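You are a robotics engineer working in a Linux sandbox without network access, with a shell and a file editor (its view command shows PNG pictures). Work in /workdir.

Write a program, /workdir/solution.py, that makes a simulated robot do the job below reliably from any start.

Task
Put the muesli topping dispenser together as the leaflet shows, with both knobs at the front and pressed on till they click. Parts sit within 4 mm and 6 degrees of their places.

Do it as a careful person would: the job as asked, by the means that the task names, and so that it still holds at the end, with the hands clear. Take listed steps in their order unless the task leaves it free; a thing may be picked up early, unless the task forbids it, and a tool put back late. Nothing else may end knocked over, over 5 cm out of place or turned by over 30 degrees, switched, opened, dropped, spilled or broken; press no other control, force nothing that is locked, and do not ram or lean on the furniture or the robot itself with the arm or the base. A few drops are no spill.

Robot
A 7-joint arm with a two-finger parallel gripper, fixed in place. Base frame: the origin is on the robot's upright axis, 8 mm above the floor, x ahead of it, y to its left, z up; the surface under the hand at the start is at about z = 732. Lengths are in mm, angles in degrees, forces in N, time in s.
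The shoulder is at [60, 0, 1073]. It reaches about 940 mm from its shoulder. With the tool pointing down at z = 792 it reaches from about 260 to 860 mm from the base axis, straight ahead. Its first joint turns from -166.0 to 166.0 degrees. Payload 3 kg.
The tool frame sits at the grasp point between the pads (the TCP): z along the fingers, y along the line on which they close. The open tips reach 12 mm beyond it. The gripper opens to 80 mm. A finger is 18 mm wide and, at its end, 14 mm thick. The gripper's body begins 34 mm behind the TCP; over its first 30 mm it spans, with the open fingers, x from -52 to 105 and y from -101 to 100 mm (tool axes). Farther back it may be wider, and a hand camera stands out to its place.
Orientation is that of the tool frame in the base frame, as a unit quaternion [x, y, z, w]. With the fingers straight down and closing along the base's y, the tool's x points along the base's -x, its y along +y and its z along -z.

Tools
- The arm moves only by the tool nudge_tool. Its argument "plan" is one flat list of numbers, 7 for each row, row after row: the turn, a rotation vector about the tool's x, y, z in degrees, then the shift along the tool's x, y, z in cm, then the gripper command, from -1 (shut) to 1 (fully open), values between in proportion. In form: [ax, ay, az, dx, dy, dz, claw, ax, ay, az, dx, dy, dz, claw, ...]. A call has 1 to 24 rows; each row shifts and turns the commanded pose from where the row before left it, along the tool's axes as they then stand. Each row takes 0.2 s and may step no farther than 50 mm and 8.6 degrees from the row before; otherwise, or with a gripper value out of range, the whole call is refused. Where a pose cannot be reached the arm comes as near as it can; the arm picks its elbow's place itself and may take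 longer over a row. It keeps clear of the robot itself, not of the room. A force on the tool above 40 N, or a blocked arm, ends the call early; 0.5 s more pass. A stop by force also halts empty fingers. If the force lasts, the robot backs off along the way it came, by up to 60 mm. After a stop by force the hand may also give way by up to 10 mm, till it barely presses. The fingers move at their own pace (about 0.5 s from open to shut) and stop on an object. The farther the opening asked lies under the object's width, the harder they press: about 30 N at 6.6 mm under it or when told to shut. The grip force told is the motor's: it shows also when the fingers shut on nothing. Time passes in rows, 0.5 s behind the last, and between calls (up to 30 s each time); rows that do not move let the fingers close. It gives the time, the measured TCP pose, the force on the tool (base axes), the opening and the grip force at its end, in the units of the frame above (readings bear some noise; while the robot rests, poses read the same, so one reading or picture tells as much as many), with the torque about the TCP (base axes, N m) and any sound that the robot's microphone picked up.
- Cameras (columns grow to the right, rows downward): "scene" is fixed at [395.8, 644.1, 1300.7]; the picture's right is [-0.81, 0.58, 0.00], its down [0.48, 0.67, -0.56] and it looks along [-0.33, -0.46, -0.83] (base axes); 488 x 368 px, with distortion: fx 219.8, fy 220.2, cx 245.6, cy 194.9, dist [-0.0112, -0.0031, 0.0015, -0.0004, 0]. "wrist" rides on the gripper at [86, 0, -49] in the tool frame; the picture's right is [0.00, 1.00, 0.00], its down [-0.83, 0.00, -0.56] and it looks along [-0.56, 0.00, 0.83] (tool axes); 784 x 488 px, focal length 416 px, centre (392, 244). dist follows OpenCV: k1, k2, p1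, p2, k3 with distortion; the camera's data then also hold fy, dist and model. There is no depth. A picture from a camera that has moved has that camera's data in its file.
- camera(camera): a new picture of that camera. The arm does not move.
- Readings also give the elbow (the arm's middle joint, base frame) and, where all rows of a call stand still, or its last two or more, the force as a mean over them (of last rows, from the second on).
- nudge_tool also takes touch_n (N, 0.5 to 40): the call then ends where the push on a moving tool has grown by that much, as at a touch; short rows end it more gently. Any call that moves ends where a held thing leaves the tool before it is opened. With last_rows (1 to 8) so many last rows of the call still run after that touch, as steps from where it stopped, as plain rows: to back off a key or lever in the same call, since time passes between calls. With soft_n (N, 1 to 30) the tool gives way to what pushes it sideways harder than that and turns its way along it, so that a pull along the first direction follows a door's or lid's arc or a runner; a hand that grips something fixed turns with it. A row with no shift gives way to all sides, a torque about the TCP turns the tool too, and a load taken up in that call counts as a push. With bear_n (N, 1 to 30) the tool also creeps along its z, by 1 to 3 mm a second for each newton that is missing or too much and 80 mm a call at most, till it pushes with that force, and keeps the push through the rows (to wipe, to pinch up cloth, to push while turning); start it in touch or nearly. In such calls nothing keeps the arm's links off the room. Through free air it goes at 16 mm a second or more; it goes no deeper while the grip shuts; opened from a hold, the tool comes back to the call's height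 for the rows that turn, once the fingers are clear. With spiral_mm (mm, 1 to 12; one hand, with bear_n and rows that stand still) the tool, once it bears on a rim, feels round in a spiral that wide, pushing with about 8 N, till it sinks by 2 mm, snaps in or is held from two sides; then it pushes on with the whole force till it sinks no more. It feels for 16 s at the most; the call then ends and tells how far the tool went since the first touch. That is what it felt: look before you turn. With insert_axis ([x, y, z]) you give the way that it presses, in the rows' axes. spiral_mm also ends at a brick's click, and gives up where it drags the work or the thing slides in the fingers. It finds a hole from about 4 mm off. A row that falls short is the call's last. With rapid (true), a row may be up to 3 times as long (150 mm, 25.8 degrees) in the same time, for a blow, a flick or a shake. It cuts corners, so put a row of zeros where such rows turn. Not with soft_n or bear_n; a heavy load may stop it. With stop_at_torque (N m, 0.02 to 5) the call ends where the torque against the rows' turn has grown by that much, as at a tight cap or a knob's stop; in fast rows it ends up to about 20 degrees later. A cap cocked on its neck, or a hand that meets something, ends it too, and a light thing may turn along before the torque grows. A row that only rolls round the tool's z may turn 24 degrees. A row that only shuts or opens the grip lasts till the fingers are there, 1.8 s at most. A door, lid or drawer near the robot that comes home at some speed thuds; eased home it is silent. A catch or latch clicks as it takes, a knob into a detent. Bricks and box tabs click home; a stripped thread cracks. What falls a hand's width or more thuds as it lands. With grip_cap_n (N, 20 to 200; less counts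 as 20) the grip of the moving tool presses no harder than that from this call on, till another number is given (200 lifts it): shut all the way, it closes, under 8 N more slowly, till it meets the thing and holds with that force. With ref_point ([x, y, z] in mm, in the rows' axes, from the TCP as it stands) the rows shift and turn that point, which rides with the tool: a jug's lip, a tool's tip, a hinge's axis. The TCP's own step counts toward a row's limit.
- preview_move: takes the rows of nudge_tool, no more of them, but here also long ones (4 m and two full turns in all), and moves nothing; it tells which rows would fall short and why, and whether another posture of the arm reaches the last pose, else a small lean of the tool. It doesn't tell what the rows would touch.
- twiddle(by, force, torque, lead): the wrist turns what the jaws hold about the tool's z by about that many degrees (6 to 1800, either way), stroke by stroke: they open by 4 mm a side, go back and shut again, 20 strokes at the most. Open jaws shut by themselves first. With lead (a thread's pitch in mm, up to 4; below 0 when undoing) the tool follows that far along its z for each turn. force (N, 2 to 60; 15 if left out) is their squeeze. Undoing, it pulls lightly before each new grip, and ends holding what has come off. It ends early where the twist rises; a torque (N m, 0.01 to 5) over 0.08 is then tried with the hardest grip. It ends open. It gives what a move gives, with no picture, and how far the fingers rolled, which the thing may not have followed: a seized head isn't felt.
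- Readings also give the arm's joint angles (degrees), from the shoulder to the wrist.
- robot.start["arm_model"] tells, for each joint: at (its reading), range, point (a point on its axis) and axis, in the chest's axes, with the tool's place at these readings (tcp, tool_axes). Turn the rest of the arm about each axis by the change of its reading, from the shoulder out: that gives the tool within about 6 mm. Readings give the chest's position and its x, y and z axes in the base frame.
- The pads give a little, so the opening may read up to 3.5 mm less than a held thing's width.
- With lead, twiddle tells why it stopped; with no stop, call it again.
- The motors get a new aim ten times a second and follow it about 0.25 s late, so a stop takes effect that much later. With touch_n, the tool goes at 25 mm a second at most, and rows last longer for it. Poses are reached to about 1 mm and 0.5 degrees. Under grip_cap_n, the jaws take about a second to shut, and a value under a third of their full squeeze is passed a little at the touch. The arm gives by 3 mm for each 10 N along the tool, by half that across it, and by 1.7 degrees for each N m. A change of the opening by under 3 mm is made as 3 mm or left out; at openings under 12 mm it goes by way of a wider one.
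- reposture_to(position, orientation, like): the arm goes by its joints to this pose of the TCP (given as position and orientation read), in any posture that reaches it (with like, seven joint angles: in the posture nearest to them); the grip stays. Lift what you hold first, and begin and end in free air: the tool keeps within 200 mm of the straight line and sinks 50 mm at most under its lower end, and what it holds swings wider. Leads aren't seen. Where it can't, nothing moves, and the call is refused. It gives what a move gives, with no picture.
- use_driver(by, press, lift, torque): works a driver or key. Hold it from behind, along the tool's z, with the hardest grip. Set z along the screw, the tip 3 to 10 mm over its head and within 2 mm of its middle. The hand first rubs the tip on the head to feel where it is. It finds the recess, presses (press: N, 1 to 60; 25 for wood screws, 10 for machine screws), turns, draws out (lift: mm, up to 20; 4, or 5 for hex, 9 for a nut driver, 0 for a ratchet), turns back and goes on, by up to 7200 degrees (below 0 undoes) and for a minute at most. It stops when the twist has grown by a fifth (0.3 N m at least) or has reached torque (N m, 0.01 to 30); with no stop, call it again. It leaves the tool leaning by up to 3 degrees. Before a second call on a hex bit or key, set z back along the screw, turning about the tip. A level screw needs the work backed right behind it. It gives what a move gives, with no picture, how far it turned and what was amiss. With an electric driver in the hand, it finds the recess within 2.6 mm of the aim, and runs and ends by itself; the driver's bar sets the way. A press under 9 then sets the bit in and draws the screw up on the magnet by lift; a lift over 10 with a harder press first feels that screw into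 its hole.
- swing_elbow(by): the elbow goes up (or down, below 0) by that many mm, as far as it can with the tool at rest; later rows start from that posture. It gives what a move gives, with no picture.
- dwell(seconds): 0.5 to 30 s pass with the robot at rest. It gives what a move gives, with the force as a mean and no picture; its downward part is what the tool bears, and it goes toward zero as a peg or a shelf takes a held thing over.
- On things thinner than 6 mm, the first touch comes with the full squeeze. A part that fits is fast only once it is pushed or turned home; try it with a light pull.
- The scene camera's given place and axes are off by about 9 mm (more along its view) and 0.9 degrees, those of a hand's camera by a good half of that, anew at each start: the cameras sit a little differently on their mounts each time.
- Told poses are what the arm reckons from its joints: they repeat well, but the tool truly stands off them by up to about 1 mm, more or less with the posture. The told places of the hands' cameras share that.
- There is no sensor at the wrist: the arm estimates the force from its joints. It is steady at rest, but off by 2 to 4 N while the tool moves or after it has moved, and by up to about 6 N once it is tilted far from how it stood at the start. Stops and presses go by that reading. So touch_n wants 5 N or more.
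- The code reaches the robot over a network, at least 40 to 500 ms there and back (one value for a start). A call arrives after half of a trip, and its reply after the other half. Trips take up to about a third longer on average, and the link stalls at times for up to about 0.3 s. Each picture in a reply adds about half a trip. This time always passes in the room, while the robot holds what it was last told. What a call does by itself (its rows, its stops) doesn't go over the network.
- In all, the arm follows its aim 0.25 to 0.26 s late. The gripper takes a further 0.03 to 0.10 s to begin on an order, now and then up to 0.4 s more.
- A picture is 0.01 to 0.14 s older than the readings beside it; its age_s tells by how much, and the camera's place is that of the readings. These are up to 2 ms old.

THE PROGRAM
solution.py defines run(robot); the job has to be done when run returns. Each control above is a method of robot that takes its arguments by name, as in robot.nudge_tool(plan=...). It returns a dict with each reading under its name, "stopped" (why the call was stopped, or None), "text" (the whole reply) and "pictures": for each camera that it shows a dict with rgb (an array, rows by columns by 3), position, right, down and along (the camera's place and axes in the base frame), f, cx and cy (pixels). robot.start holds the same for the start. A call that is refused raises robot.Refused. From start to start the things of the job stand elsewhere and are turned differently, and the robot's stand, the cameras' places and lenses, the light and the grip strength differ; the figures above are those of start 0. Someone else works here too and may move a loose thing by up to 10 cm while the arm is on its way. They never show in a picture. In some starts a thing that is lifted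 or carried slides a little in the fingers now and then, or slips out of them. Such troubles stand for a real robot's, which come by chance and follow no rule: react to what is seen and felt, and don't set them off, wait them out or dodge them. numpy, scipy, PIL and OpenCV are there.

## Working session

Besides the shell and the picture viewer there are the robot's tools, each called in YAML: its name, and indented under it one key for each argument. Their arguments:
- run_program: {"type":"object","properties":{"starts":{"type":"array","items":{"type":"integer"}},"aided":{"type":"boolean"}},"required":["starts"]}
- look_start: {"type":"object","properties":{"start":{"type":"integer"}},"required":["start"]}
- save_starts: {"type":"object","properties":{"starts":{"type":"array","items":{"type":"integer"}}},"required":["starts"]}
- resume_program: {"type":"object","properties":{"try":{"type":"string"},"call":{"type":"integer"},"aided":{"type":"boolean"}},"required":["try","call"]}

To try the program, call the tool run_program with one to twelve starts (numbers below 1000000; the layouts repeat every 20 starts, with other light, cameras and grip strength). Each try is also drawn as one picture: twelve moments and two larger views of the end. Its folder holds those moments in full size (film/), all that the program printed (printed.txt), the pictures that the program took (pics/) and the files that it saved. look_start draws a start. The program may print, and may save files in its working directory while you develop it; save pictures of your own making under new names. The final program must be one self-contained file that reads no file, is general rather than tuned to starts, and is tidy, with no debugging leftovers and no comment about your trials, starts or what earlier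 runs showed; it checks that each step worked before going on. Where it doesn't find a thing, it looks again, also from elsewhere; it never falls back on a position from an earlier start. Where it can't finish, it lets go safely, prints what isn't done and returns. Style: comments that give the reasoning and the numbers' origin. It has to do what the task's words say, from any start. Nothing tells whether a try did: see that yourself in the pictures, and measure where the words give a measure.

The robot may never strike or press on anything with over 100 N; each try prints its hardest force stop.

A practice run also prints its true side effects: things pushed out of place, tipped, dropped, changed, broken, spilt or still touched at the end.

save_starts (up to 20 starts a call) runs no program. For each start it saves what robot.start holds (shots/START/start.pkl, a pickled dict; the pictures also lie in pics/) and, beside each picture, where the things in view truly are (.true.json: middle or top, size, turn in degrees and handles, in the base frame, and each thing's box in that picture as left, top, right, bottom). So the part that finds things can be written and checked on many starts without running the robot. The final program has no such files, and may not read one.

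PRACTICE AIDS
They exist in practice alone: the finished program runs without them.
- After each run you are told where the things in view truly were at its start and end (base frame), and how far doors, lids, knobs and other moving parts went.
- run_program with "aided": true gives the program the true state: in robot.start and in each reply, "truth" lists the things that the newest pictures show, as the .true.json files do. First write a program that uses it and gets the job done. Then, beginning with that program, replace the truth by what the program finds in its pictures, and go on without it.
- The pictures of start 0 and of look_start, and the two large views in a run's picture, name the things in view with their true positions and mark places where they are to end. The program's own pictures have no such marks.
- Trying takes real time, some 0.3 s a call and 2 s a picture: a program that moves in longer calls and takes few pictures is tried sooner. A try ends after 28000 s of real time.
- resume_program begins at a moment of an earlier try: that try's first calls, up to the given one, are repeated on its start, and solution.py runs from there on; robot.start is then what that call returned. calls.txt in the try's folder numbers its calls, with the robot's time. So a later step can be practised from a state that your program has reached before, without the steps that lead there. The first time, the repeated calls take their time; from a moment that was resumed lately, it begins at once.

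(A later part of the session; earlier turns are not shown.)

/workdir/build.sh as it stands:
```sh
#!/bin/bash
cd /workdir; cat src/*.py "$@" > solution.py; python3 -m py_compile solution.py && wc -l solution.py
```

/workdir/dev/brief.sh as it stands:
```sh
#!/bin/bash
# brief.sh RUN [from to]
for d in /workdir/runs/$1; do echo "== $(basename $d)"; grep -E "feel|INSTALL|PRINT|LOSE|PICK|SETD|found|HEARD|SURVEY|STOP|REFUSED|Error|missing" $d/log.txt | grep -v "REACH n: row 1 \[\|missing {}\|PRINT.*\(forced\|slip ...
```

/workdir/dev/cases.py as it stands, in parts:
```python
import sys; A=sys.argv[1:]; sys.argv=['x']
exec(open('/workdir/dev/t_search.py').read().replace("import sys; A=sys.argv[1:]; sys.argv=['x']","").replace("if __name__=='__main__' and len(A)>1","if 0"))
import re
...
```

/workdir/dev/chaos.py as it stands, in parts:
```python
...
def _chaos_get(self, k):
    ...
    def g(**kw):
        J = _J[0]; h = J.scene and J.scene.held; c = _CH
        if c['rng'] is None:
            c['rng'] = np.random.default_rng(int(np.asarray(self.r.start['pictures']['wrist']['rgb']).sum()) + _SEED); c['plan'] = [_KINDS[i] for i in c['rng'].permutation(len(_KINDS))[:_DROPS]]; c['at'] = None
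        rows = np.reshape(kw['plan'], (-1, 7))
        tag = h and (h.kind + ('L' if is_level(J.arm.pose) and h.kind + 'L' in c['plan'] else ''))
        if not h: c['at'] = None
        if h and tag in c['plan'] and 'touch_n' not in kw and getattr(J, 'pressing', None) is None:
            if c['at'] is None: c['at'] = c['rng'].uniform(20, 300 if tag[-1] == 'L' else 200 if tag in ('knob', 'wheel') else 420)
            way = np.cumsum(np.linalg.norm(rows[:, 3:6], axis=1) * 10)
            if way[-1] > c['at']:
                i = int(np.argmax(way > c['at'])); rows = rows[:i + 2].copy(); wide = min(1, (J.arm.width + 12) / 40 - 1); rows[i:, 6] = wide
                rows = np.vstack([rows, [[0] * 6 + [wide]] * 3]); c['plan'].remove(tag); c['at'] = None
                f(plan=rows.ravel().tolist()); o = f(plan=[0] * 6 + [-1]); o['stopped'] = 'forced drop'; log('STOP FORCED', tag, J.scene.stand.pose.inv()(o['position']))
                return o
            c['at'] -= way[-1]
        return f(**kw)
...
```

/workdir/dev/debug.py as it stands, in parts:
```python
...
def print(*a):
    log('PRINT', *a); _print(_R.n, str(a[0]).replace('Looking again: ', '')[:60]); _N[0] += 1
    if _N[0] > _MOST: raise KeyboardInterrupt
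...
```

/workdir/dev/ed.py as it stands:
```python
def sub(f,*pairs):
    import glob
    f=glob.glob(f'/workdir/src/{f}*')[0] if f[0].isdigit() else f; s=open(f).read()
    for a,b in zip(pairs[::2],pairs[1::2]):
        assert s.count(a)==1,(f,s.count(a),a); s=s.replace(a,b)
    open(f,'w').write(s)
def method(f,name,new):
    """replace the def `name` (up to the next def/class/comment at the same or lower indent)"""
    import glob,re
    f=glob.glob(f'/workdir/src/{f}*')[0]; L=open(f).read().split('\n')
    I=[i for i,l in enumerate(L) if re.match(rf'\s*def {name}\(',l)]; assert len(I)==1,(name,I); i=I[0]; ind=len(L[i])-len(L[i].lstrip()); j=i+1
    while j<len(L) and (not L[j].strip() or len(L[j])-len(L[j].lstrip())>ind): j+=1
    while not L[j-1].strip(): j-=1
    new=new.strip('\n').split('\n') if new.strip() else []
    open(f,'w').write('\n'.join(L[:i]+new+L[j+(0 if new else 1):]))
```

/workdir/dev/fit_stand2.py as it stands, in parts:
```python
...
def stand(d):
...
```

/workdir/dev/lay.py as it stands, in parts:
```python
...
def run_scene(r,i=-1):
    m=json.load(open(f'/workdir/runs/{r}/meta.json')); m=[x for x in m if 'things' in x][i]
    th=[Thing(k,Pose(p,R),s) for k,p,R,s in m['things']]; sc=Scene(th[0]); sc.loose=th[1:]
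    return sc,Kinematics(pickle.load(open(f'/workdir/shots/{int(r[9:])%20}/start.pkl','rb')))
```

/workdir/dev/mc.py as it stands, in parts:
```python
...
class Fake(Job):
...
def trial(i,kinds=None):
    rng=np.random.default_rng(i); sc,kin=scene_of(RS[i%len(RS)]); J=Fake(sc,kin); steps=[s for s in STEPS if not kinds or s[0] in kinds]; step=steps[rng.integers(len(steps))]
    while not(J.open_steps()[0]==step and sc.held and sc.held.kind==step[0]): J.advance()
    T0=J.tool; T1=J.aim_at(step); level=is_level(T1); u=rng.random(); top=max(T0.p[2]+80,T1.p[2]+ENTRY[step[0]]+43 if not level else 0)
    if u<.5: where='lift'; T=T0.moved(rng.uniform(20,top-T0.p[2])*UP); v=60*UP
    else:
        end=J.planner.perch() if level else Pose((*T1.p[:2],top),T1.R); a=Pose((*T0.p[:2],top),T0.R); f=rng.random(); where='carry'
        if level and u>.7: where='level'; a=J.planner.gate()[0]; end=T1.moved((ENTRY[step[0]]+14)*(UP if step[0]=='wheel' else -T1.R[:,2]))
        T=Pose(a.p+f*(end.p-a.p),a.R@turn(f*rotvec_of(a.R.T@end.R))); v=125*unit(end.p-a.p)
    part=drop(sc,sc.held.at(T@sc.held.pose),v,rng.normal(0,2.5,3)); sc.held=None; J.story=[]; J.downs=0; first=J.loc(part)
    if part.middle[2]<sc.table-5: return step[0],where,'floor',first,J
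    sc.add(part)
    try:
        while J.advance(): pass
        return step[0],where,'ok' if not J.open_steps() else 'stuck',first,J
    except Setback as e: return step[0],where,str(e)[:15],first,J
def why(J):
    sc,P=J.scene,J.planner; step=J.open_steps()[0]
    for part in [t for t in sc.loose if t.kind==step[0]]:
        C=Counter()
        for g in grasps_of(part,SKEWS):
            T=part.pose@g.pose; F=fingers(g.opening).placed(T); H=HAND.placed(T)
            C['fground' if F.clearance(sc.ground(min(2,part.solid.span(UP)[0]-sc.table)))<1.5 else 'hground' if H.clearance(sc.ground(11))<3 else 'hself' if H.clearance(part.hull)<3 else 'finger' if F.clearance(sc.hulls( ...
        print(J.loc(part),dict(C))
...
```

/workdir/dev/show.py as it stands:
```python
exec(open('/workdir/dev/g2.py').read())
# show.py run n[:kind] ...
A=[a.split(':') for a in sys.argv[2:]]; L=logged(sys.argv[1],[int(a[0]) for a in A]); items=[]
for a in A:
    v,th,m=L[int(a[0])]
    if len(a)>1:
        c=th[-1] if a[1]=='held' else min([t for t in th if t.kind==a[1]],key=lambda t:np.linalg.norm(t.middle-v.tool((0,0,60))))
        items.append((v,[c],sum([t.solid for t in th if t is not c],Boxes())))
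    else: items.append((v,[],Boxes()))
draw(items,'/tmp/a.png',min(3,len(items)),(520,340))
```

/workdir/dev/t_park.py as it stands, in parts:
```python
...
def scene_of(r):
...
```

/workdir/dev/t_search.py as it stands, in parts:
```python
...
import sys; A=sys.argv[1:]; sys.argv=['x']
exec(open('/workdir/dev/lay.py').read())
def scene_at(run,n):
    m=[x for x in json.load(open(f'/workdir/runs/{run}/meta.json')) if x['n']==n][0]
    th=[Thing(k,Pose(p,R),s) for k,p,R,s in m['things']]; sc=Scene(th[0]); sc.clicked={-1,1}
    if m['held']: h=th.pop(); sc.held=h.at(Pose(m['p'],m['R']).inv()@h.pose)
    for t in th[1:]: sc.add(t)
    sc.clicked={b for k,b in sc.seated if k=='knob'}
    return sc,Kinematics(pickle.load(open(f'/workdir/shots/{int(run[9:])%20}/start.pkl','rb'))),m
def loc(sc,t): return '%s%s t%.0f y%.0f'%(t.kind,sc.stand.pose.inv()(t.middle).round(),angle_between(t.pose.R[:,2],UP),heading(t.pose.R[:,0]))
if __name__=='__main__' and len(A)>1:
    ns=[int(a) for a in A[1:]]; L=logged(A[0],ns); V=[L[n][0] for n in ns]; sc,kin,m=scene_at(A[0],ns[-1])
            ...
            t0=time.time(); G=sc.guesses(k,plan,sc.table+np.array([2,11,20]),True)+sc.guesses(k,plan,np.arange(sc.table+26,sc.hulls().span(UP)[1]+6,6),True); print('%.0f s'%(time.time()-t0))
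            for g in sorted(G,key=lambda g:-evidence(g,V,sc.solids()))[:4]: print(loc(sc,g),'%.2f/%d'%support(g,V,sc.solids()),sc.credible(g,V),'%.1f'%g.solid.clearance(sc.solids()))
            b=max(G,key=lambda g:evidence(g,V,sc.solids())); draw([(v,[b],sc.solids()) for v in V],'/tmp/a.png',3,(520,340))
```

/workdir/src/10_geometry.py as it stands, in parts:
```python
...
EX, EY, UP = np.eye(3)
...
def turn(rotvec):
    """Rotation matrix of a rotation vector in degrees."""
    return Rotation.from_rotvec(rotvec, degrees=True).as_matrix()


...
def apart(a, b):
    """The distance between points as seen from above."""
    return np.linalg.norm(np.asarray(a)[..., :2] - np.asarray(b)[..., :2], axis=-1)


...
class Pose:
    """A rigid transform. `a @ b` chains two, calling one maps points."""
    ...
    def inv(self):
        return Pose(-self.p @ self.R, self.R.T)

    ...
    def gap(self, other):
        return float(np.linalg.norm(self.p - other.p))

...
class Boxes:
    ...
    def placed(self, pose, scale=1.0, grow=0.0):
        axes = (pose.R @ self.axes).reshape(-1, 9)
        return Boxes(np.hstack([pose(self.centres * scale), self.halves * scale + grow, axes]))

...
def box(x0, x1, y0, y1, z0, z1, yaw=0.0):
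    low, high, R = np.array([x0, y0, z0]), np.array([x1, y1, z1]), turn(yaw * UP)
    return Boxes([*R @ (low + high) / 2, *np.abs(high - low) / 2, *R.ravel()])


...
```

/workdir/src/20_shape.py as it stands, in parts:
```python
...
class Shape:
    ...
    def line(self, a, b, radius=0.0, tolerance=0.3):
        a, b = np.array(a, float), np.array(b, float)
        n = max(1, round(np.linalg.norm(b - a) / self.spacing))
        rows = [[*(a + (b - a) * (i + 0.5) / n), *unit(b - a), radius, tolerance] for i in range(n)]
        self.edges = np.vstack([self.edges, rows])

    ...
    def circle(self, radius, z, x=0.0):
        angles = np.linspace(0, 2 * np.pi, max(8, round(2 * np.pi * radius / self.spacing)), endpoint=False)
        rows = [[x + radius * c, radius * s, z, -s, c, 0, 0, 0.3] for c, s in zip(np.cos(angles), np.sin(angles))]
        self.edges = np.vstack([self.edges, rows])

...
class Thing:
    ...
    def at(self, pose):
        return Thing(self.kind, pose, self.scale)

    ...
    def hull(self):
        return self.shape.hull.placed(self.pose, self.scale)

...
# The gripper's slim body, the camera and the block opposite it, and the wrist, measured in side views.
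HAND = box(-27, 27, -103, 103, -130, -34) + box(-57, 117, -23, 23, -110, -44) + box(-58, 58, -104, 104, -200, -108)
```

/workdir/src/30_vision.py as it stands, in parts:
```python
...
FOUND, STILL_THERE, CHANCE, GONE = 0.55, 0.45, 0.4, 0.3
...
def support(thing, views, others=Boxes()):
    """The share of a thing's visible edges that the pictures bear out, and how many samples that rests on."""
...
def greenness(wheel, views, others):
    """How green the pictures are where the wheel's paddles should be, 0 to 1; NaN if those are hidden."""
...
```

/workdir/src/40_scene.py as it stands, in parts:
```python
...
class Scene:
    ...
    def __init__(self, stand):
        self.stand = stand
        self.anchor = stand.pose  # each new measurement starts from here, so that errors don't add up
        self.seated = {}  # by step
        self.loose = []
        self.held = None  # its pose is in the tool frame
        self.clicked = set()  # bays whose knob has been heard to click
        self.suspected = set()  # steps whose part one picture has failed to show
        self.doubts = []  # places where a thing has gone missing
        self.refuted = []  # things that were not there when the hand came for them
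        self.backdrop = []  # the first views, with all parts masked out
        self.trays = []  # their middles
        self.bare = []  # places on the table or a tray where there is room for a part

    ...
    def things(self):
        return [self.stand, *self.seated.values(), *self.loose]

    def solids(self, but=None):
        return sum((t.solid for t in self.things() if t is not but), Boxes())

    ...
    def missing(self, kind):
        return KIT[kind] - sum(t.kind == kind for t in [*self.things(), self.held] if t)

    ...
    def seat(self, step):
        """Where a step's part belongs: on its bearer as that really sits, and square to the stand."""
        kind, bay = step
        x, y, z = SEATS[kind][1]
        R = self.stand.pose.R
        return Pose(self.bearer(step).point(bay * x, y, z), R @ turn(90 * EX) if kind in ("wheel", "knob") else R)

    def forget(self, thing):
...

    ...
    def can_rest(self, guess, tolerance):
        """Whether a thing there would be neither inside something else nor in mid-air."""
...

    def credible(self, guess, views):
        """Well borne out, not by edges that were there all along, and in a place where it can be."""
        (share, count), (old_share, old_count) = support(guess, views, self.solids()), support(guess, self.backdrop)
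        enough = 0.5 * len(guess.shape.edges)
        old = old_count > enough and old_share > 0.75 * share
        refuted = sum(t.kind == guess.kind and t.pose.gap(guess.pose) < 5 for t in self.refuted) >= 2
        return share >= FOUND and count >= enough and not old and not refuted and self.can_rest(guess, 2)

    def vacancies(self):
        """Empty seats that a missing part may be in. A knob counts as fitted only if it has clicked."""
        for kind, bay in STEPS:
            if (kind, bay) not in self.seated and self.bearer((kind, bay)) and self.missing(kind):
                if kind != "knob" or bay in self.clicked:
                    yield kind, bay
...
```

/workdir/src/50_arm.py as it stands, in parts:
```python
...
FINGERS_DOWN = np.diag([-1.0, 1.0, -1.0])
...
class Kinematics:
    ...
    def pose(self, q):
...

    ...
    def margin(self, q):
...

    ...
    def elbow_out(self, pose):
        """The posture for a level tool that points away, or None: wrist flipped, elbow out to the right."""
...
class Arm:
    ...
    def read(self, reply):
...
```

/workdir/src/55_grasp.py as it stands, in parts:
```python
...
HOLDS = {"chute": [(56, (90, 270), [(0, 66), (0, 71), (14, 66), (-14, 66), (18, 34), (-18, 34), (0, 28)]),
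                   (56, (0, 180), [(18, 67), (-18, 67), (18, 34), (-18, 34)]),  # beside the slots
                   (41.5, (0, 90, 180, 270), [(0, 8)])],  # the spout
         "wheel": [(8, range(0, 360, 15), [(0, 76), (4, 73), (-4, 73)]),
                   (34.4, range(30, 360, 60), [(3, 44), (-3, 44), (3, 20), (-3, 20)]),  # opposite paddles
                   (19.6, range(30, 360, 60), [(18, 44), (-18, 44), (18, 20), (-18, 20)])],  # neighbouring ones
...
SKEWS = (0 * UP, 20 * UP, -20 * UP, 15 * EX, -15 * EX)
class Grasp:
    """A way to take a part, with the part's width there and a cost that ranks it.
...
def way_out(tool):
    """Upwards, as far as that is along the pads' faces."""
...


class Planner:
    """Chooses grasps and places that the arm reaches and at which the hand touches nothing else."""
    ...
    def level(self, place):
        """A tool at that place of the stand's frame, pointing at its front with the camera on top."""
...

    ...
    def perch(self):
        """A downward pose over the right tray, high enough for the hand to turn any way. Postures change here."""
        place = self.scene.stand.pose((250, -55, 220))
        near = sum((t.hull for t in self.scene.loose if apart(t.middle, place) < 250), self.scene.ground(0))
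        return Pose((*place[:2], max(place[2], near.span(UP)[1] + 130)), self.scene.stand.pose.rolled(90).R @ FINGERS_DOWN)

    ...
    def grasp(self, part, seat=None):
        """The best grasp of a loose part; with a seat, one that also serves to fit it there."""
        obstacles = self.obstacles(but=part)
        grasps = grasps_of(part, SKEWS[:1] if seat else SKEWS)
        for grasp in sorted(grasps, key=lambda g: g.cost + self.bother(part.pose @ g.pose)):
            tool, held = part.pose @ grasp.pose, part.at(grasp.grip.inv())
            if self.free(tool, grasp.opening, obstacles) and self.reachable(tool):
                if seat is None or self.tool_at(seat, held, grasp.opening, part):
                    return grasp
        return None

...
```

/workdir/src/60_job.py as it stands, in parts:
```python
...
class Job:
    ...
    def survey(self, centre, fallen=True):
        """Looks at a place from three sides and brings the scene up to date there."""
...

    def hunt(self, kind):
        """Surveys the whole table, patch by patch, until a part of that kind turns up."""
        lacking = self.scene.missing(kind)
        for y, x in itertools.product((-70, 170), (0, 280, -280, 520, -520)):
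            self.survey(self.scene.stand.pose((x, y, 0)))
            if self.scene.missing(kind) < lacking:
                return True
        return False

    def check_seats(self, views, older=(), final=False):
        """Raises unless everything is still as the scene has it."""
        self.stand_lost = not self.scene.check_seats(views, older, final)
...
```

View /tmp/a.png

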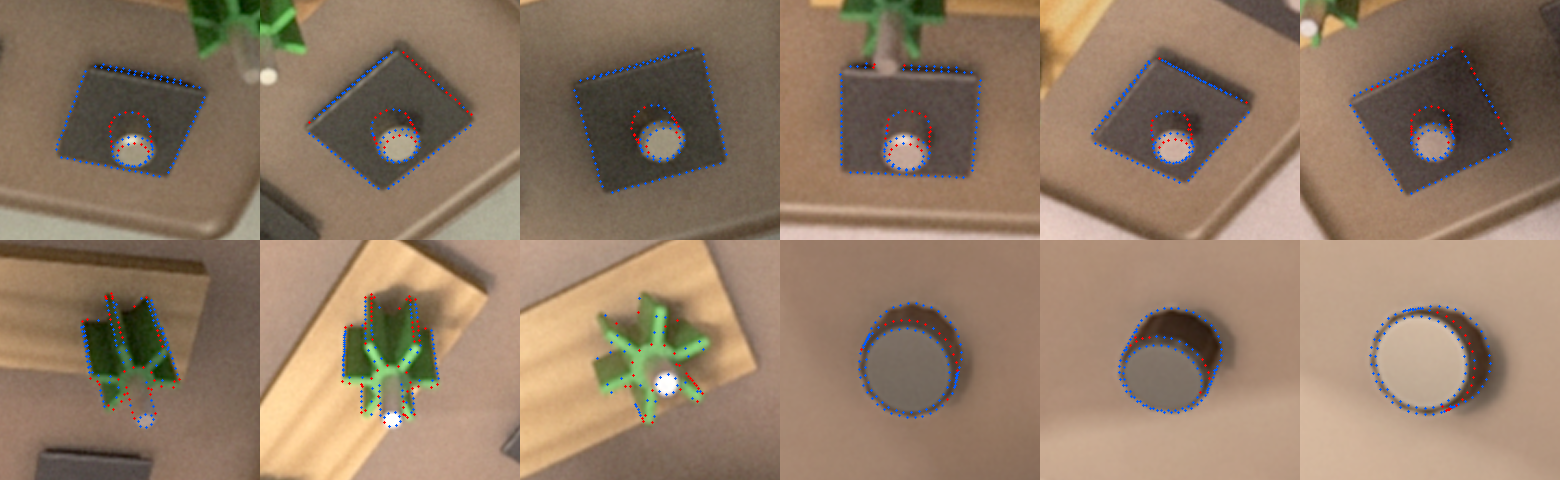

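```bash
cd /workdir && python3 - <<'E'
import sys,re; sys.path.insert(0,'/workdir/dev')
from ed import *
method('40','credible','''
    def credible(self, guess, views):
        """Well borne out, not by edges that were there all along, and in a place where it can be."""
        (share, count), (old_share, old_count) = support(guess, views, self.solids()), support(guess, self.backdrop)
        enough = 0.5 * len(guess.shape.edges)
        if guess.kind == "wheel":  # its thin paddles blur, but the colour makes up for that
            borne_out = share >= STILL_THERE and greenness(guess, views, self.solids()) > 0.7
        else:
            borne_out = share >= FOUND - self.leniency
        old = old_count > enough and old_share > 0.75 * share
        refuted = sum(t.kind == guess.kind and t.pose.gap(guess.pose) < 5 for t in self.refuted) >= 2
        return borne_out and count >= enough and not old and not refuted and self.can_rest(guess, 2)
''')
sub('40','''        self.backdrop = []''','''        self.leniency = 0.0  # by how much less than FOUND a search is content
        self.backdrop = []''')
method('60','hunt','''
    def hunt(self, kind):
        """Surveys the whole table, patch by patch and then more leniently, until a part of that kind turns up."""
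        scene, lacking = self.scene, self.scene.missing(kind)
        for leniency, y, x in itertools.product((0, 0.07), (-70, 170), (0, 280, -280, 520, -520)):
            if scene.missing(kind) >= lacking:
                scene.leniency = leniency
                self.survey(scene.stand.pose((x, y, 0)))
        scene.leniency = 0
        return scene.missing(kind) < lacking
''')
E
cat > dev/t_why.py <<'E'
import sys; B=sys.argv[1:]; sys.argv=['x']
exec(open('/workdir/dev/mc.py').read()); s=open('/workdir/dev/t_search.py').read(); exec(s[s.index('def scene_at'):s.index("if __name__")])
sc,kin,m=scene_at(B[0],int(B[1])); I=sc.stand.pose.inv()
if len(B)>2: 
    k=[t for t in sc.loose if t.kind=='knob' and I(t.middle)[0]>200]; sc.forget(k[0]); sc.seated['knob',-1]=k[0].at(sc.seat(('knob',-1)))
for t in sc.loose: print(loc(sc,t),(I.R@t.pose.R[:,2]*10).round(),end='; ')
print(list(sc.seated), I(kin.shoulder)); why(Fake(sc,kin))
E
grep camera runs/039_start13/calls.txt | awk '$1>528 && $1<540{printf "%s ", $1}'; python3 dev/t_why.py 039_start13 533 k; python3 dev/show.py 039_start13 520 524 528
```

```text
533 536 rest[273. -21.  12.] t0 y85 [-0. -0. 10.]; lid[324.  75.  18.] t0 y87 [ 0.  0. 10.]; lid[227.  74.  18.] t0 y86 [ 0.  0. 10.]; hopper[-302.   11.   58.] t0 y75 [ 0.  0. 10.]; hopper[-231.   33.   58.] t0 y79 [ 0.  0. 10.]; knob[115. -23.  13.] t89 y9 [-10.  -2.   0.]; [('chute', 1), ('chute', -1), ('wheel', -1), ('wheel', 1), ('knob', -1)] [  47. -456.  340.]
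knob[115. -23.  13.] t89 {'fground': 3022, 'finger': 36, 'hand': 21, 'hground': 21}
```

View /tmp/a.png

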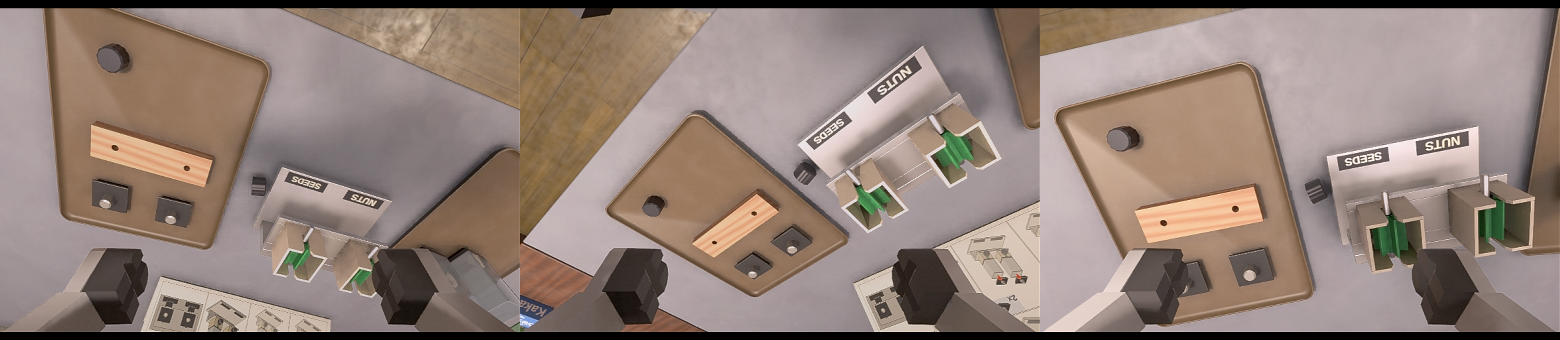

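```bash
cd /workdir && python3 - <<'E'
import sys,re; sys.path.insert(0,'/workdir/dev')
from ed import *
method('55','grasps_of','''
def grasps_of(part, firm):
    """All grasps from above that lean by 50 degrees at most, at any pitch about the closing line.

    They may be some mm shallow, to keep the fingertips off the ground; only firm ones serve to fit the part.
    """
    variants = list(itertools.product(SKEWS[:1], (0, 3)) if firm else itertools.product(SKEWS, (0, 3, 7)))
    for row, (width, yaws, places) in enumerate(HOLDS[part.kind]):
        for yaw, pitch in itertools.product(yaws, range(-180, 180, 10)):
            sides = turn(90 * EX if yaw is None else yaw * UP)
            R = sides @ FINGERS_DOWN @ turn(pitch * EY)
            _, closing, along = (part.pose.R @ R)[2]
            for (rank, (x, z)), (skew, rise) in itertools.product(enumerate(places), variants * int(along < -0.63)):
                grip = Pose((x * sides[:, 0] + z * UP) * part.scale + rise * part.pose.R[2], R)
                cost = (12 if yaw is None else abs(pitch) / 15) + rank / 3 + row + 5 * abs(closing) + rise
                yield Grasp(grip, skew, width * part.scale, cost)
''')
sub('55','grasps_of(part, SKEWS[:1] if seat else SKEWS)','grasps_of(part, firm=seat is not None)','rise * part.pose.R[2], R)','rise * way_out(part.pose @ Pose(R=R)) @ part.pose.R, R)')
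sub('55','''            for (rank, (x, z)), (skew, rise) in''','''            up = way_out(part.pose @ Pose(R=R)) @ part.pose.R
            for (rank, (x, z)), (skew, rise) in''','rise * way_out(part.pose @ Pose(R=R)) @ part.pose.R, R)','rise * up, R)')
sub('/workdir/dev/mc.py','grasps_of(part,SKEWS)','grasps_of(part,False)',"u=rng.random();","u=.9 if kinds==['knob'] else rng.random();")
E
python3 dev/t_why.py 039_start13 533 k | tail -1; export OMP_NUM_THREADS=1; (timeout 560 python3 dev/mc.py 0 40 knob > /tmp/o1 2>&1 & timeout 560 python3 dev/mc.py 40 80 knob > /tmp/o2 2>&1; wait); cut -c1-170 /tmp/o1 /tmp/o2
```

```text
knob[115. -23.  13.] t89 {'fground': 8474, 'hground': 223, 'finger': 283, 'hand': 320}
12 8 level knob[ 48. -67.  28.] t90 => there is no way 0  8s
13 33 level knob[ 55. -59.  25.] t90 => there is no way 0  5s
21 10 level knob[ 50. -51.  26.] t90 => endless 11 park knob[-337. -123.  15.] t0; park hopper[ 255. -132.  58.] t0; park knob[-337. -123.  15.] t0 287s
32 8 level knob[119. -29.  11.] t0 => there is no way 0  15s
[(('knob', 'endless'), 1), (('knob', 'ok'), 36), (('knob', 'there is no way'), 3)] [(0, 18), (1, 16), (2, 5), (11, 1)]
42 8 level knob[120. -24.  11.] t0 => there is no way 0  15s
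48 2 level knob[ 32. -49.  26.] t90 => endless 11 park knob[ 252. -132.  15.] t0; park knob[ 252. -132.  15.] t0; park knob[ 252. -132.  15.] t0 283s
55 0 level knob[ 64. -61.  26.] t90 => there is no way 0  5s
```

```bash
cd /workdir && python3 - <<'E'
import sys; sys.argv=['x']
exec(open('/workdir/dev/lay.py').read())
R={}
for f in sorted(glob.glob('/workdir/runs/0[123]*/meta.json')):
    r=f.split('/')[-2]
    if int(r[:3])>=18 and int(r[:3])!=22: R[int(r[9:])%20]=r
print(sorted(R))
for n,r in sorted(R.items()):
    try: sc,kin=run_scene(r,6)
    except Exception as e: print(n,'?',end='; '); continue
    P=Planner(kin,sc); o=[]
    for y in (-55,-85,-100):
        g=P.level((250,y,220)); q=kin.elbow_out(g); o.append((round(float(apart(g.p,kin.shoulder))),None if q is None else round(kin.margin(q))))
    print(n,o,end='; ')
json.dump(R,open('/workdir/dev/layouts.json','w'))
E
```

```text
[0, 1, 2, 3, 4, 5, 6, 7, 8, 9, 10, 11, 12, 13, 14, 15, 16, 17, 18, 19]
0 ?; 1 [(491, 25), (464, 22), (450, 20)]; 2 [(635, 23), (607, 25), (593, 26)]; 3 [(607, 38), (581, 40), (568, 38)]; 4 [(604, 30), (577, 32), (563, 33)]; 5 [(582, 41), (557, 37), (545, 36)]; 6 [(595, 41), (570, 39), (557, 37)]; 7 [(557, 23), (528, 25), (514, 26)]; 8 [(619, 15), (590, 16), (575, 17)]; 9 [(604, 42), (578, 40), (565, 38)]; 10 [(662, 42), (636, 44), (623, 45)]; 11 [(608, 11), (579, 12), (564, 13)]; 12 [(545, 35), (519, 31), (506, 29)]; 13 [(450, 20), (423, 14), (410, 11)]; 14 [(568, 21), (539, 23), (525, 24)]; 15 [(674, 37), (648, 39), (634, 39)]; 16 [(692, 36), (665, 37), (652, 38)]; 17 [(540, 34), (514, 30), (501, 29)]; 18 [(510, 28), (483, 25), (470, 23)]; 19 [(523, 29), (496, 26), (482, 25)]; 
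```

```bash
cd /workdir && python3 - <<'E'
import sys,re; sys.path.insert(0,'/workdir/dev')
from ed import *
sub('55','(250, -55, 220)','(250, -85, 220)')
sub('20','''HAND = box(-27, 27, -103, 103, -130, -34) + box(-57, 117, -23, 23, -110, -44) + box(-58, 58, -104, 104, -200, -108)
''','''HAND = (box(-27, 27, -103, 103, -130, -34) + box(-53, 106, -23, 23, -64, -44) + box(-57, 117, -23, 23, -110, -64)
        + box(-58, 58, -104, 104, -200, -108))
''')
E
cat > /tmp/c.py <<'E'
_KINDS, _DROPS, _SEED = ['knobL', 'chute', 'hopper', 'lid'], 3, 1
E
sed -i "s/c\['rng'\].uniform(20, 300 if tag\[-1\] == 'L' else 200 if tag in ('knob', 'wheel') else 420)/c['rng'].uniform(0.4, 1) * (300 if tag[-1] == 'L' else 200 if tag in ('knob', 'wheel') else 560 if tag == 'lid' else 450)/" dev/chaos.py; ./build.sh dev/debug.py dev/chaos.py /tmp/c.py
```

```text
1970 solution.py
```

run_program:
  starts: [13,8,5,10]
  aided: true

```text
start 13: the program ran to its end; ended at 885 s after 448 calls; force stops 0; side effects: none; picture: runs/040_start13/film.png
truly, at the start (base frame, mm): cream chute middle [481.0, 351.0, 771.0], turned 14.0 degrees; green paddle wheel middle [473.0, -217.0, 781.0], turned -94.0 degrees; clear hopper middle [555.0, 308.0, 791.0], turned -16.0 degrees; hopper lid middle [570.0, -224.0, 751.0], turned -94.0 degrees; cream chute middle [481.0, 244.0, 771.0], turned 32.0 degrees; green paddle wheel middle [466.0, -315.0, 781.0], turned -94.0 degrees; clear hopper middle [571.0, 235.0, 791.0], turned -102.0 degrees; hopper lid middle [563.0, -322.0, 751.0], turned -94.0 degrees; black knob middle [376.0, -210.0, 748.0], turned 86.0 degrees; black knob middle [369.0, -307.0, 748.0], turned 86.0 degrees
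truly, at the end (base frame, mm): cream chute middle [520.0, -41.0, 821.0], turned -95.0 degrees; green paddle wheel middle [472.0, -218.0, 781.0], turned -96.0 degrees; clear hopper middle [555.0, 308.0, 791.0], turned -16.0 degrees; hopper lid middle [570.0, -224.0, 751.0], turned -94.0 degrees; cream chute middle [464.0, -420.0, 763.0], turned 90.0 degrees; green paddle wheel middle [460.0, -316.0, 781.0], turned -120.0 degrees; clear hopper middle [571.0, 235.0, 791.0], turned -102.0 degrees; hopper lid middle [563.0, -322.0, 751.0], turned -94.0 degrees; black knob middle [376.0, -210.0, 748.0], turned 86.0 degrees; black knob middle [369.0, -307.0, 748.0], turned 86.0 degrees; wheel rest middle [467.0, -267.0, 745.0], turned -96.0 degrees; wheel tray middle [469.0, -266.0, 739.0], turned -94.0 degrees; dispenser stand middle [519.0, 8.0, 770.0], turned -95.0 degrees
57 forced drop.
58 the chute has slipped out.
448 Not fitted: the left chute, the left wheel, the right wheel,

start 8: the program ran to its end; ended at 1522 s after 763 calls; force stops 0; side effects: none; picture: runs/040_start8/film.png
truly, at the start (base frame, mm): cream chute middle [296.0, 667.0, 788.0], turned -72.0 degrees; green paddle wheel middle [653.0, 259.0, 798.0], turned -50.0 degrees; clear hopper middle [335.0, 748.0, 809.0], turned -142.0 degrees; hopper lid middle [721.0, 317.0, 766.0], turned -50.0 degrees; cream chute middle [360.0, 600.0, 788.0], turned -57.0 degrees; green paddle wheel middle [722.0, 177.0, 798.0], turned -50.0 degrees; clear hopper middle [409.0, 672.0, 809.0], turned -110.0 degrees; hopper lid middle [790.0, 235.0, 766.0], turned -50.0 degrees; black knob middle [585.0, 201.0, 762.0], turned 130.0 degrees; black knob middle [654.0, 119.0, 762.0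], turned 130.0 degrees; dispenser stand middle [541.0, 450.0, 787.0], turned -55.0 degrees; wheel rest middle [687.0, 218.0, 759.0], turned -50.0 degrees
truly, at the end (base frame, mm): cream chute middle [515.0, 498.0, 842.0], turned -55.0 degrees; green paddle wheel middle [509.0, 493.0, 850.0], turned 125.0 degrees; clear hopper middle [577.0, 410.0, 929.0], turned -145.0 degrees; hopper lid middle [721.0, 317.0, 766.0], turned -50.0 degrees; cream chute middle [577.0, 410.0, 842.0], turned -55.0 degrees; green paddle wheel middle [571.0, 405.0, 850.0], turned 125.0 degrees; clear hopper middle [417.0, 606.0, 779.0], turned 107.0 degrees; hopper lid middle [790.0, 235.0, 766.0], turned -50.0 degrees; black knob middle [477.0, 471.0, 850.0], turned -55.0 degrees; black knob middle [539.0, 383.0, 850.0], turned -55.0 degrees; wheel rest middle [687.0, 218.0, 759.0], turned -50.0 degrees; wheel tray middle [687.0, 218.0, 752.0], turned -50.0 degrees; dispenser stand middle [541.0, 451.0, 787.0], turned -55.0 degrees
55 forced drop.
56 the chute has slipped out.
317 forced drop.
318 the hopper has slipped out.
436 something has been moved.
456 something has been moved.
547 something has been moved.
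763 Not fitted: the left hopper, the left lid, the right lid.

start 5: the program ran to its end; ended at 2563 s after 1101 calls; force stops 0; side effects: md knob0 on the floor; picture: runs/040_start5/film.png
truly, at the start (base frame, mm): cream chute middle [172.0, 493.0, 774.0], turned 91.0 degrees; green paddle wheel middle [637.0, 179.0, 785.0], turned -39.0 degrees; clear hopper middle [238.0, 645.0, 795.0], turned -59.0 degrees; hopper lid middle [696.0, 260.0, 754.0], turned -39.0 degrees; cream chute middle [242.0, 454.0, 774.0], turned -41.0 degrees; green paddle wheel middle [716.0, 116.0, 785.0], turned -39.0 degrees; clear hopper middle [325.0, 549.0, 795.0], turned -41.0 degrees; hopper lid middle [781.0, 191.0, 754.0], turned -39.0 degrees; black knob middle [571.0, 104.0, 750.0], turned 141.0 degrees; black knob middle [656.0, 36.0, 750.0], turned 141.0 degrees; dispenser stand middle [470.0, 359.0, 774.0], turned -41.0 degrees; wheel rest middle [676.0, 148.0, 747.0], turned -39.0 degrees; wheel tray middle [676.0, 148.0, 741.0], turned -39.0 degrees
truly, at the end (base frame, mm): cream chute middle [511.0, 330.0, 825.0], turned -42.0 degrees; green paddle wheel middle [431.0, 392.0, 833.0], turned 138.0 degrees; clear hopper middle [238.0, 645.0, 795.0], turned -59.0 degrees; hopper lid middle [696.0, 260.0, 754.0], turned -39.0 degrees; cream chute middle [436.0, 398.0, 825.0], turned -42.0 degrees; green paddle wheel middle [505.0, 324.0, 833.0], turned 138.0 degrees; clear hopper middle [325.0, 549.0, 795.0], turned -41.0 degrees; hopper lid middle [781.0, 191.0, 754.0], turned -39.0 degrees; black knob middle [407.0, 365.0, 833.0], turned -42.0 degrees; wheel rest middle [676.0, 148.0, 747.0], turned -39.0 degrees; wheel tray middle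 [676.0, 148.0, 741.0], turned -39.0 degrees
55 forced drop.
56 the chute has slipped out.
218 forced drop.
219 the knob has slipped out.
268 something has been moved.
863 there is no way to take the knob.
1066 there is no way to take the knob.
1079 there is no way to take the knob.
1092 there is no way to take the knob.
CUT

start 10: the program ran to its end; ended at 1279 s after 567 calls; force stops 0; side effects: none; picture: runs/040_start10/film.png
truly, at the start (base frame, mm): cream chute middle [290.0, 544.0, 776.0], turned 27.0 degrees; green paddle wheel middle [757.0, 151.0, 786.0], turned -52.0 degrees; clear hopper middle [381.0, 603.0, 796.0], turned -44.0 degrees; hopper lid middle [831.0, 211.0, 756.0], turned -52.0 degrees; cream chute middle [414.0, 521.0, 776.0], turned -30.0 degrees; green paddle wheel middle [744.0, 72.0, 780.0], turned -100.0 degrees; clear hopper middle [450.0, 582.0, 796.0], turned -38.0 degrees; hopper lid middle [894.0, 131.0, 756.0], turned -52.0 degrees; black knob middle [683.0, 93.0, 752.0], turned 128.0 degrees; black knob middle [746.0, 14.0, 752.0], turned 128.0 degrees
truly, at the end (base frame, mm): cream chute middle [548.0, 408.0, 826.0], turned -48.0 degrees; green paddle wheel middle [608.0, 328.0, 833.0], turned 132.0 degrees; clear hopper middle [381.0, 603.0, 796.0], turned -44.0 degrees; hopper lid middle [831.0, 211.0, 756.0], turned -52.0 degrees; cream chute middle [614.0, 334.0, 826.0], turned -48.0 degrees; green paddle wheel middle [542.0, 403.0, 833.0], turned 132.0 degrees; clear hopper middle [450.0, 582.0, 796.0], turned -38.0 degrees; hopper lid middle [894.0, 131.0, 756.0], turned -52.0 degrees; black knob middle [605.0, 315.0, 761.0], turned -76.0 degrees; black knob middle [516.0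, 379.0, 833.0], turned -48.0 degrees; dispenser stand middle [577.0, 368.0, 775.0], turned -48.0 degrees; wheel rest middle [788.0, 112.0, 750.0], turned -52.0 degrees; wheel tray middle [788.0, 112.0, 744.0], turned -52.0 degrees; topping dispenser leaflet middle [756.0, 626.0, 864.0], turned -49.0 degrees; chute tray middle [369.0, 570.0, 744.0], turned -38.0 degrees
57 forced drop.
58 the chute has slipped out.
221 something has been moved.
360 forced drop.
361 the knob has slipped out.
429 there is no way to take the knob.
452 there is no way to take the knob.
465 there is no way to take the knob.
478 there is no way to take the knob.
493 there is no way to take the knob.
506 there is no way to take the knob.
519 there is no way to take the knob.
540 something has been moved.
554 there is no way to take the knob.
567 there is no way to take the knob.
CUT
```

```bash
cd /workdir; dev/brief.sh '040_start13' 45 230 | cut -c1-220; dev/brief.sh '040_start8' 45 600 | cut -c1-260; dev/brief.sh '040_start5' 45 270 | cut -c1-220;  dev/brief.sh '040_start5' 600 1080 | grep -v missing | cut -c1-160; dev/brief.sh '040_start10' 45 430 | cut -c1-220
```

```text
== 040_start13
 [-0.58] I55
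 57 STOP FORCED chute [-93.4 -13.  209.4]
 72   found loose chute@[-213.4  -31.6   30.1] t90 y171 0.70/416 err [ 0.5  0.4 -0.5] | 72 chute 1.3 [0.12] I83 [-0.06] | 98 chute 6.3 [0.60]
109 SETDOWN [0.87]
134   found loose chute@[431.8 -17.6  29.6] t65 y-90 0.72/482 err [ 0.2 -0.4 -0.3] | 134 wheel 0.0 [-0.16]
145 SETDOWN [0.89]
169   found loose wheel@[327.4 -26.1  49. ] t0 y-165 0.72/447 err [-0.4  0.3  1.1] | 169 wheel 0.0 [0.06]
180 SETDOWN [0.54]
206   found loose wheel@[327.7 -27.6  49.5] t0 y-165 0.72/446 err [0.1 0.2 1.5] | 206 wheel 0.0 [0.26]
217 SETDOWN [0.53]
== 040_start8
 [-0.58] I53 thud
 55 STOP FORCED chute [-146.4  -18.4  233.5]
 70   found loose chute@[-173.8  -32.5   40.9] t0 y124 0.87/532 err [-0.3  0.8 -1.3] | 70 chute 1.7 [0.06] I81 [-0.46] | 95 chute 0.7 [0.31] I108 [-0.23] | 122 wheel 0.0 [1.09] I133 [0.99] | 155 wheel 0.0 [-0.21] I173 [-0.36] | 195 knob 0.0 [-0.07] I213 [1.23]
317 STOP FORCED hopper [-98.7  44.5 277.3]
332   found loose hopper@[-204.3   86.5   36.1] t86 y151 0.71/535 err [ 0.3  0.3 -0.5] | 332 hopper 0.0 [-0.19] I343 [0.14] | 358 hopper 7.4 [-0.67]
369 SETDOWN [2.57]
394   found loose hopper@[-210.4  -43.4   32. ] t90 y106 0.80/493 err [-0.2  0.8 -1.1] | 394 hopper 6.7 [0.26]
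405 SETDOWN [2.75]
428   found loose hopper@[-194.8   -5.9   32.8] t90 y107 0.78/518 err [ 0.4  0.6 -0.3] | 428 hopper 7.3
436 LOSE hopper@[-194.5   -6.2   32.8] t90 y107 err [-26.7 -45.8  -0.3]
436 LOSE hopper@[-194.5   -6.2   32.8] t90 y107 err [-26.7 -45.8  -0.3]
436 PRINT Looking again: something has been moved.
449   found loose hopper@[-217.9   42.    32.8] t90 y107 0.78/523 err [-0.2  0.8 -0.8] | 449 hopper 6.0
456 LOSE hopper@[-217.9   42.    32.8] t90 y107 err [-0.2  0.8 -0.8]
456 PRINT Looking again: something has been moved.
469   found loose hopper@[-218.1   42.    32.7] t90 y-68 0.78/525 err [-0.3  1.  -0.9] | 469 hopper 6.7 [0.14]
480 SETDOWN [2.81]
503   found loose hopper@[-199.7  -13.    32.9] t90 y107 0.79/500 err [ 0.2  0.5 -0.7] | 503 hopper 7.7 [-0.49]
514 SETDOWN [1.37]
542   found loose hopper@[-383.4  -57.4   36.6] t86 y-163 0.71/470 err [ 0.5  0.4 -2. ] | 542 hopper 6.2
547 LOSE hopper@[-383.4  -57.4   36.6] t86 y-163 err [ 0.5  0.4 -2. ]
547 PRINT Looking again: something has been moved.
560   found loose hopper@[-383.4  -57.7   37.1] t86 y-163 0.72/495 err [ 0.3  0.3 -1.5] | 560 hopper 6.9 [-0.21]
571 SETDOWN [2.84]
594   found loose hopper@[-200.6  -15.5   33.3] t90 y108 0.78/497 err [ 0.6  0.7 -0.3] | 594 hopper 7.7
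== 040_start5
 [-0.50] I53
 55 STOP FORCED chute [ 27.5  46.2 213.7]
 70   found loose chute@[ -9.9  24.9 110.7] t0 y138 0.80/536 err [-0.1  0.  -0.4] | 70 chute 1.0 [-1.22] I81 [0.30] | 96 chute 0.0 [1.01] I107 [-0.06] | 123 wheel 0.0 [0.26] I136 [0.03] | 156 wheel 0.0 [0.03] I173 [-0.37
218 STOP FORCED knobL [  22.2 -104.9  108.2]
239   missing {'knob': 1} bare 451
251   missing {'knob': 1} bare 451
263   found loose knob@[ 79.7 -64.2  42. ] t104 y-82 0.56/276 err [-168.   221.5   27.4] | 263 knob 7.7
268 LOSE knob@[ 79.7 -64.2  42. ] t104 y-82 err [-168.   221.5   27.4]
268 LOSE knob@[ 79.7 -64.2  42. ] t104 y-82 err [-168.   221.5   27.4]
268 PRINT Looking again: something has been moved.
== 040_start5

863   found loose knob@[-670.4  146.8   16.7] t64 y-34 0.51/305 err [-337.2  553.3  -80.7]
863 LOSE knob@[-670.4  146.8   16.7] t64 y-34 err [-337.2  553.3  -80.7]
863 PRINT Looking again: there is no way to take the knob.
1066   found loose knob@[ 771.3 -121.5   19.4] t47 y-129 0.52/202 err [ 555.5 -611.6  -78.1]
1066 LOSE knob@[ 771.3 -121.5   19.4] t47 y-129 err [ 555.5 -611.6  -78.1]
1066 PRINT Looking again: there is no way to take the knob.
1079   found loose knob@[880.9   5.3  19.5] t42 y125 0.61/307 err [ 327.8 -377.7  745. ]
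1079 LOSE knob@[880.9   5.3  19.5] t42 y125 err [ 327.8 -377.7  745. ]
1079 PRINT Looking again: there is no way to take the knob.
== 040_start10
 [0.79] I55
 57 STOP FORCED chute [-220.6  -27.7  213.3]
 64 LOSE chute@[-222.6  -15.2   38.2] t0 y150 err [-14.2   0.8   0.5]
 72   found loose chute@[-211.4   -5.8   38.4] t0 y-12 0.86/534 err [ 0.3 -1.1  0.7]
 72   found loose chute@[-297.6  -95.9   30.7] t90 y-141 0.84/387 err [ 0.7 -0.4 -0. ] | 72 chute 0.7 [-0.49] I83 [-0.23] | 97 chute 10.1 [-1.52]
108 SETDOWN [1.88]
135   found loose chute@[-330.7  -80.4   31.7] t90 y-145 0.83/392 err [ 1.  -1.1  0.4] | 135 chute 8.0 [0.23]
146 SETDOWN [-0.25]
171   found loose chute@[-263.4 -109.7   31.4] t90 y88 0.79/408 err [ 0.8 -0.5  0.2] | 171 chute 4.0 [-0.10]
182 SETDOWN touch [2.76]
213   found loose chute@[-234.8 -102.    39. ] t0 y149 0.87/520 err [ 0.8 -1.5  0.7] | 213 chute 0.0
221 LOSE chute@[-234.8 -102.3   38.8] t0 y149 err [ 72.6 -54.6   0.5]
221 LOSE chute@[-234.8 -102.3   38.8] t0 y149 err [ 72.6 -54.6   0.5]
221 PRINT Looking again: something has been moved.
235   found loose chute@[-323.7 -119.1   38.7] t0 y142 0.86/528 err [ 0.1 -0.4  0.4] | 235 chute 0.0 [-0.21] I246 [-0.22] | 260 wheel 0.0 [0.44] I273 [-0.33] | 294 wheel 0.0 [-0.32] I312 [-0.83] | 333 knob 0.0 [0.76] I35
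360 STOP FORCED knobL [  44.3 -102.5  115.5]
382   found loose knob@[ 58.1 -14.7  22.2] t179 y-111 0.83/286 err [ 0.1 -0.7 -0.7] | 382 knob 0.0 [0.23] I393 [1.45] snap
429 LOSE knob@[ 59.3 -14.2  22.2] t179 y-111 err [ 0.1 -1.7 -0.7]
429 PRINT Looking again: there is no way to take the knob.
```

```bash
cd /workdir && awk '($1>=449 && $1<=456) || ($1>=542 && $1<=547) || ($1>=594 && $1<=640)' runs/040_start8/log.txt | grep -E "hopper@\[-|PRINT" | cut -c1-150; python3 dev/show.py 040_start8 456 547; python3 - <<'E'
import sys; sys.argv=['x']
exec(open('/workdir/dev/t_park.py').read())
ims=[]
for r in ('040_start13','040_start8','040_start10'):
    sc,kin=scene_of(r); im=np.full((300,520,3),255,np.uint8); I=sc.stand.pose.inv(); f=lambda P:(P[...,:2]*(.5,-.5)+(260,150)).astype(np.int32)
    for p in sc.bare: cv2.circle(im,tuple(f(I(p)).tolist()),1,(0,160,0),-1)
    for t in sc.things():
        B=t.hull.placed(I)
        for c,h,a in zip(B.centres,B.halves,B.axes): cv2.polylines(im,[cv2.convexHull(f(c+(np.array(list(itertools.product((-1,1),repeat=3)))*h)@a.T))],True,(0,0,0))
    ims.append(im)
Image.fromarray(np.vstack([np.hstack(ims),np.pad(np.array(Image.open('/tmp/a.png')),((0,0),(0,520),(0,0)))])).save('/tmp/a.png')
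E
```

```text
449     follow False hopper@[-54.3   6.  183.1] t0 y-55 0.27/361 moved 0.0 err [-61.9  88.1  -0.4]
449   found loose hopper@[-217.9   42.    32.8] t90 y107 0.78/523 err [-0.2  0.8 -0.8]
449 PICK hopper@[-217.9   42.    32.8] t90 y107 cost 6.0 [  0.   0. 106.] tilt 0 wy -40
456 LOSE hopper@[-217.9   42.    32.8] t90 y107 err [-0.2  0.8 -0.8]
456 PRINT Looking again: something has been moved.
542     follow False hopper@[-54.3   6.  183.1] t0 y-55 0.38/70 moved 0.0 err [-61.9  88.1  -0.4]
542   found loose hopper@[-383.4  -57.4   36.6] t86 y-163 0.71/470 err [ 0.5  0.4 -2. ]
542 PICK hopper@[-383.4  -57.4   36.6] t86 y-163 cost 6.2 [  0.   0. 106.] tilt 4 wy 31
547 LOSE hopper@[-383.4  -57.4   36.6] t86 y-163 err [ 0.5  0.4 -2. ]
547 PRINT Looking again: something has been moved.
594     follow False hopper@[-54.3   6.  183.1] t0 y-55 0.30/280 moved 0.0 err [-61.9  88.1  -0.4]
594   found loose hopper@[-200.6  -15.5   33.3] t90 y108 0.78/497 err [ 0.6  0.7 -0.3]
594 PICK hopper@[-200.6  -15.5   33.3] t90 y108 cost 7.7 [ 0.  18.7 62.4] tilt 1 wy -41
599     follow True hopper@[-200.8  -16.2   33.2] t90 y108 0.84/126 moved 0.7 err [-0.1  0.4 -0.4]
602     follow True hopper@[-200.6  -16.2   33.7] t90 y108 0.88/128 moved 0.5 err [0.  0.3 0.1]
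629     follow False hopper@[-54.3   6.  183.1] t0 y-55 0.37/68 moved 0.0 err [-61.9  88.1  -0.4]
629   found loose hopper@[-387.2  -56.1   36. ] t86 y-56 0.74/456 err [ 0.3  1.3 -2.6]
629 PICK hopper@[-387.2  -56.1   36. ] t86 y-56 cost 6.8 [18.7 -0.  22.9] tilt 16 wy 33
634     follow True hopper@[-387.3  -56.7   35.8] t86 y-61 0.81/121 moved 0.6 err [-0.1  1.  -2.8]
637     follow True hopper@[-387.2  -56.7   36.5] t86 y-56 0.79/114 moved 0.8 err [-0.1  1.  -2.1]
```

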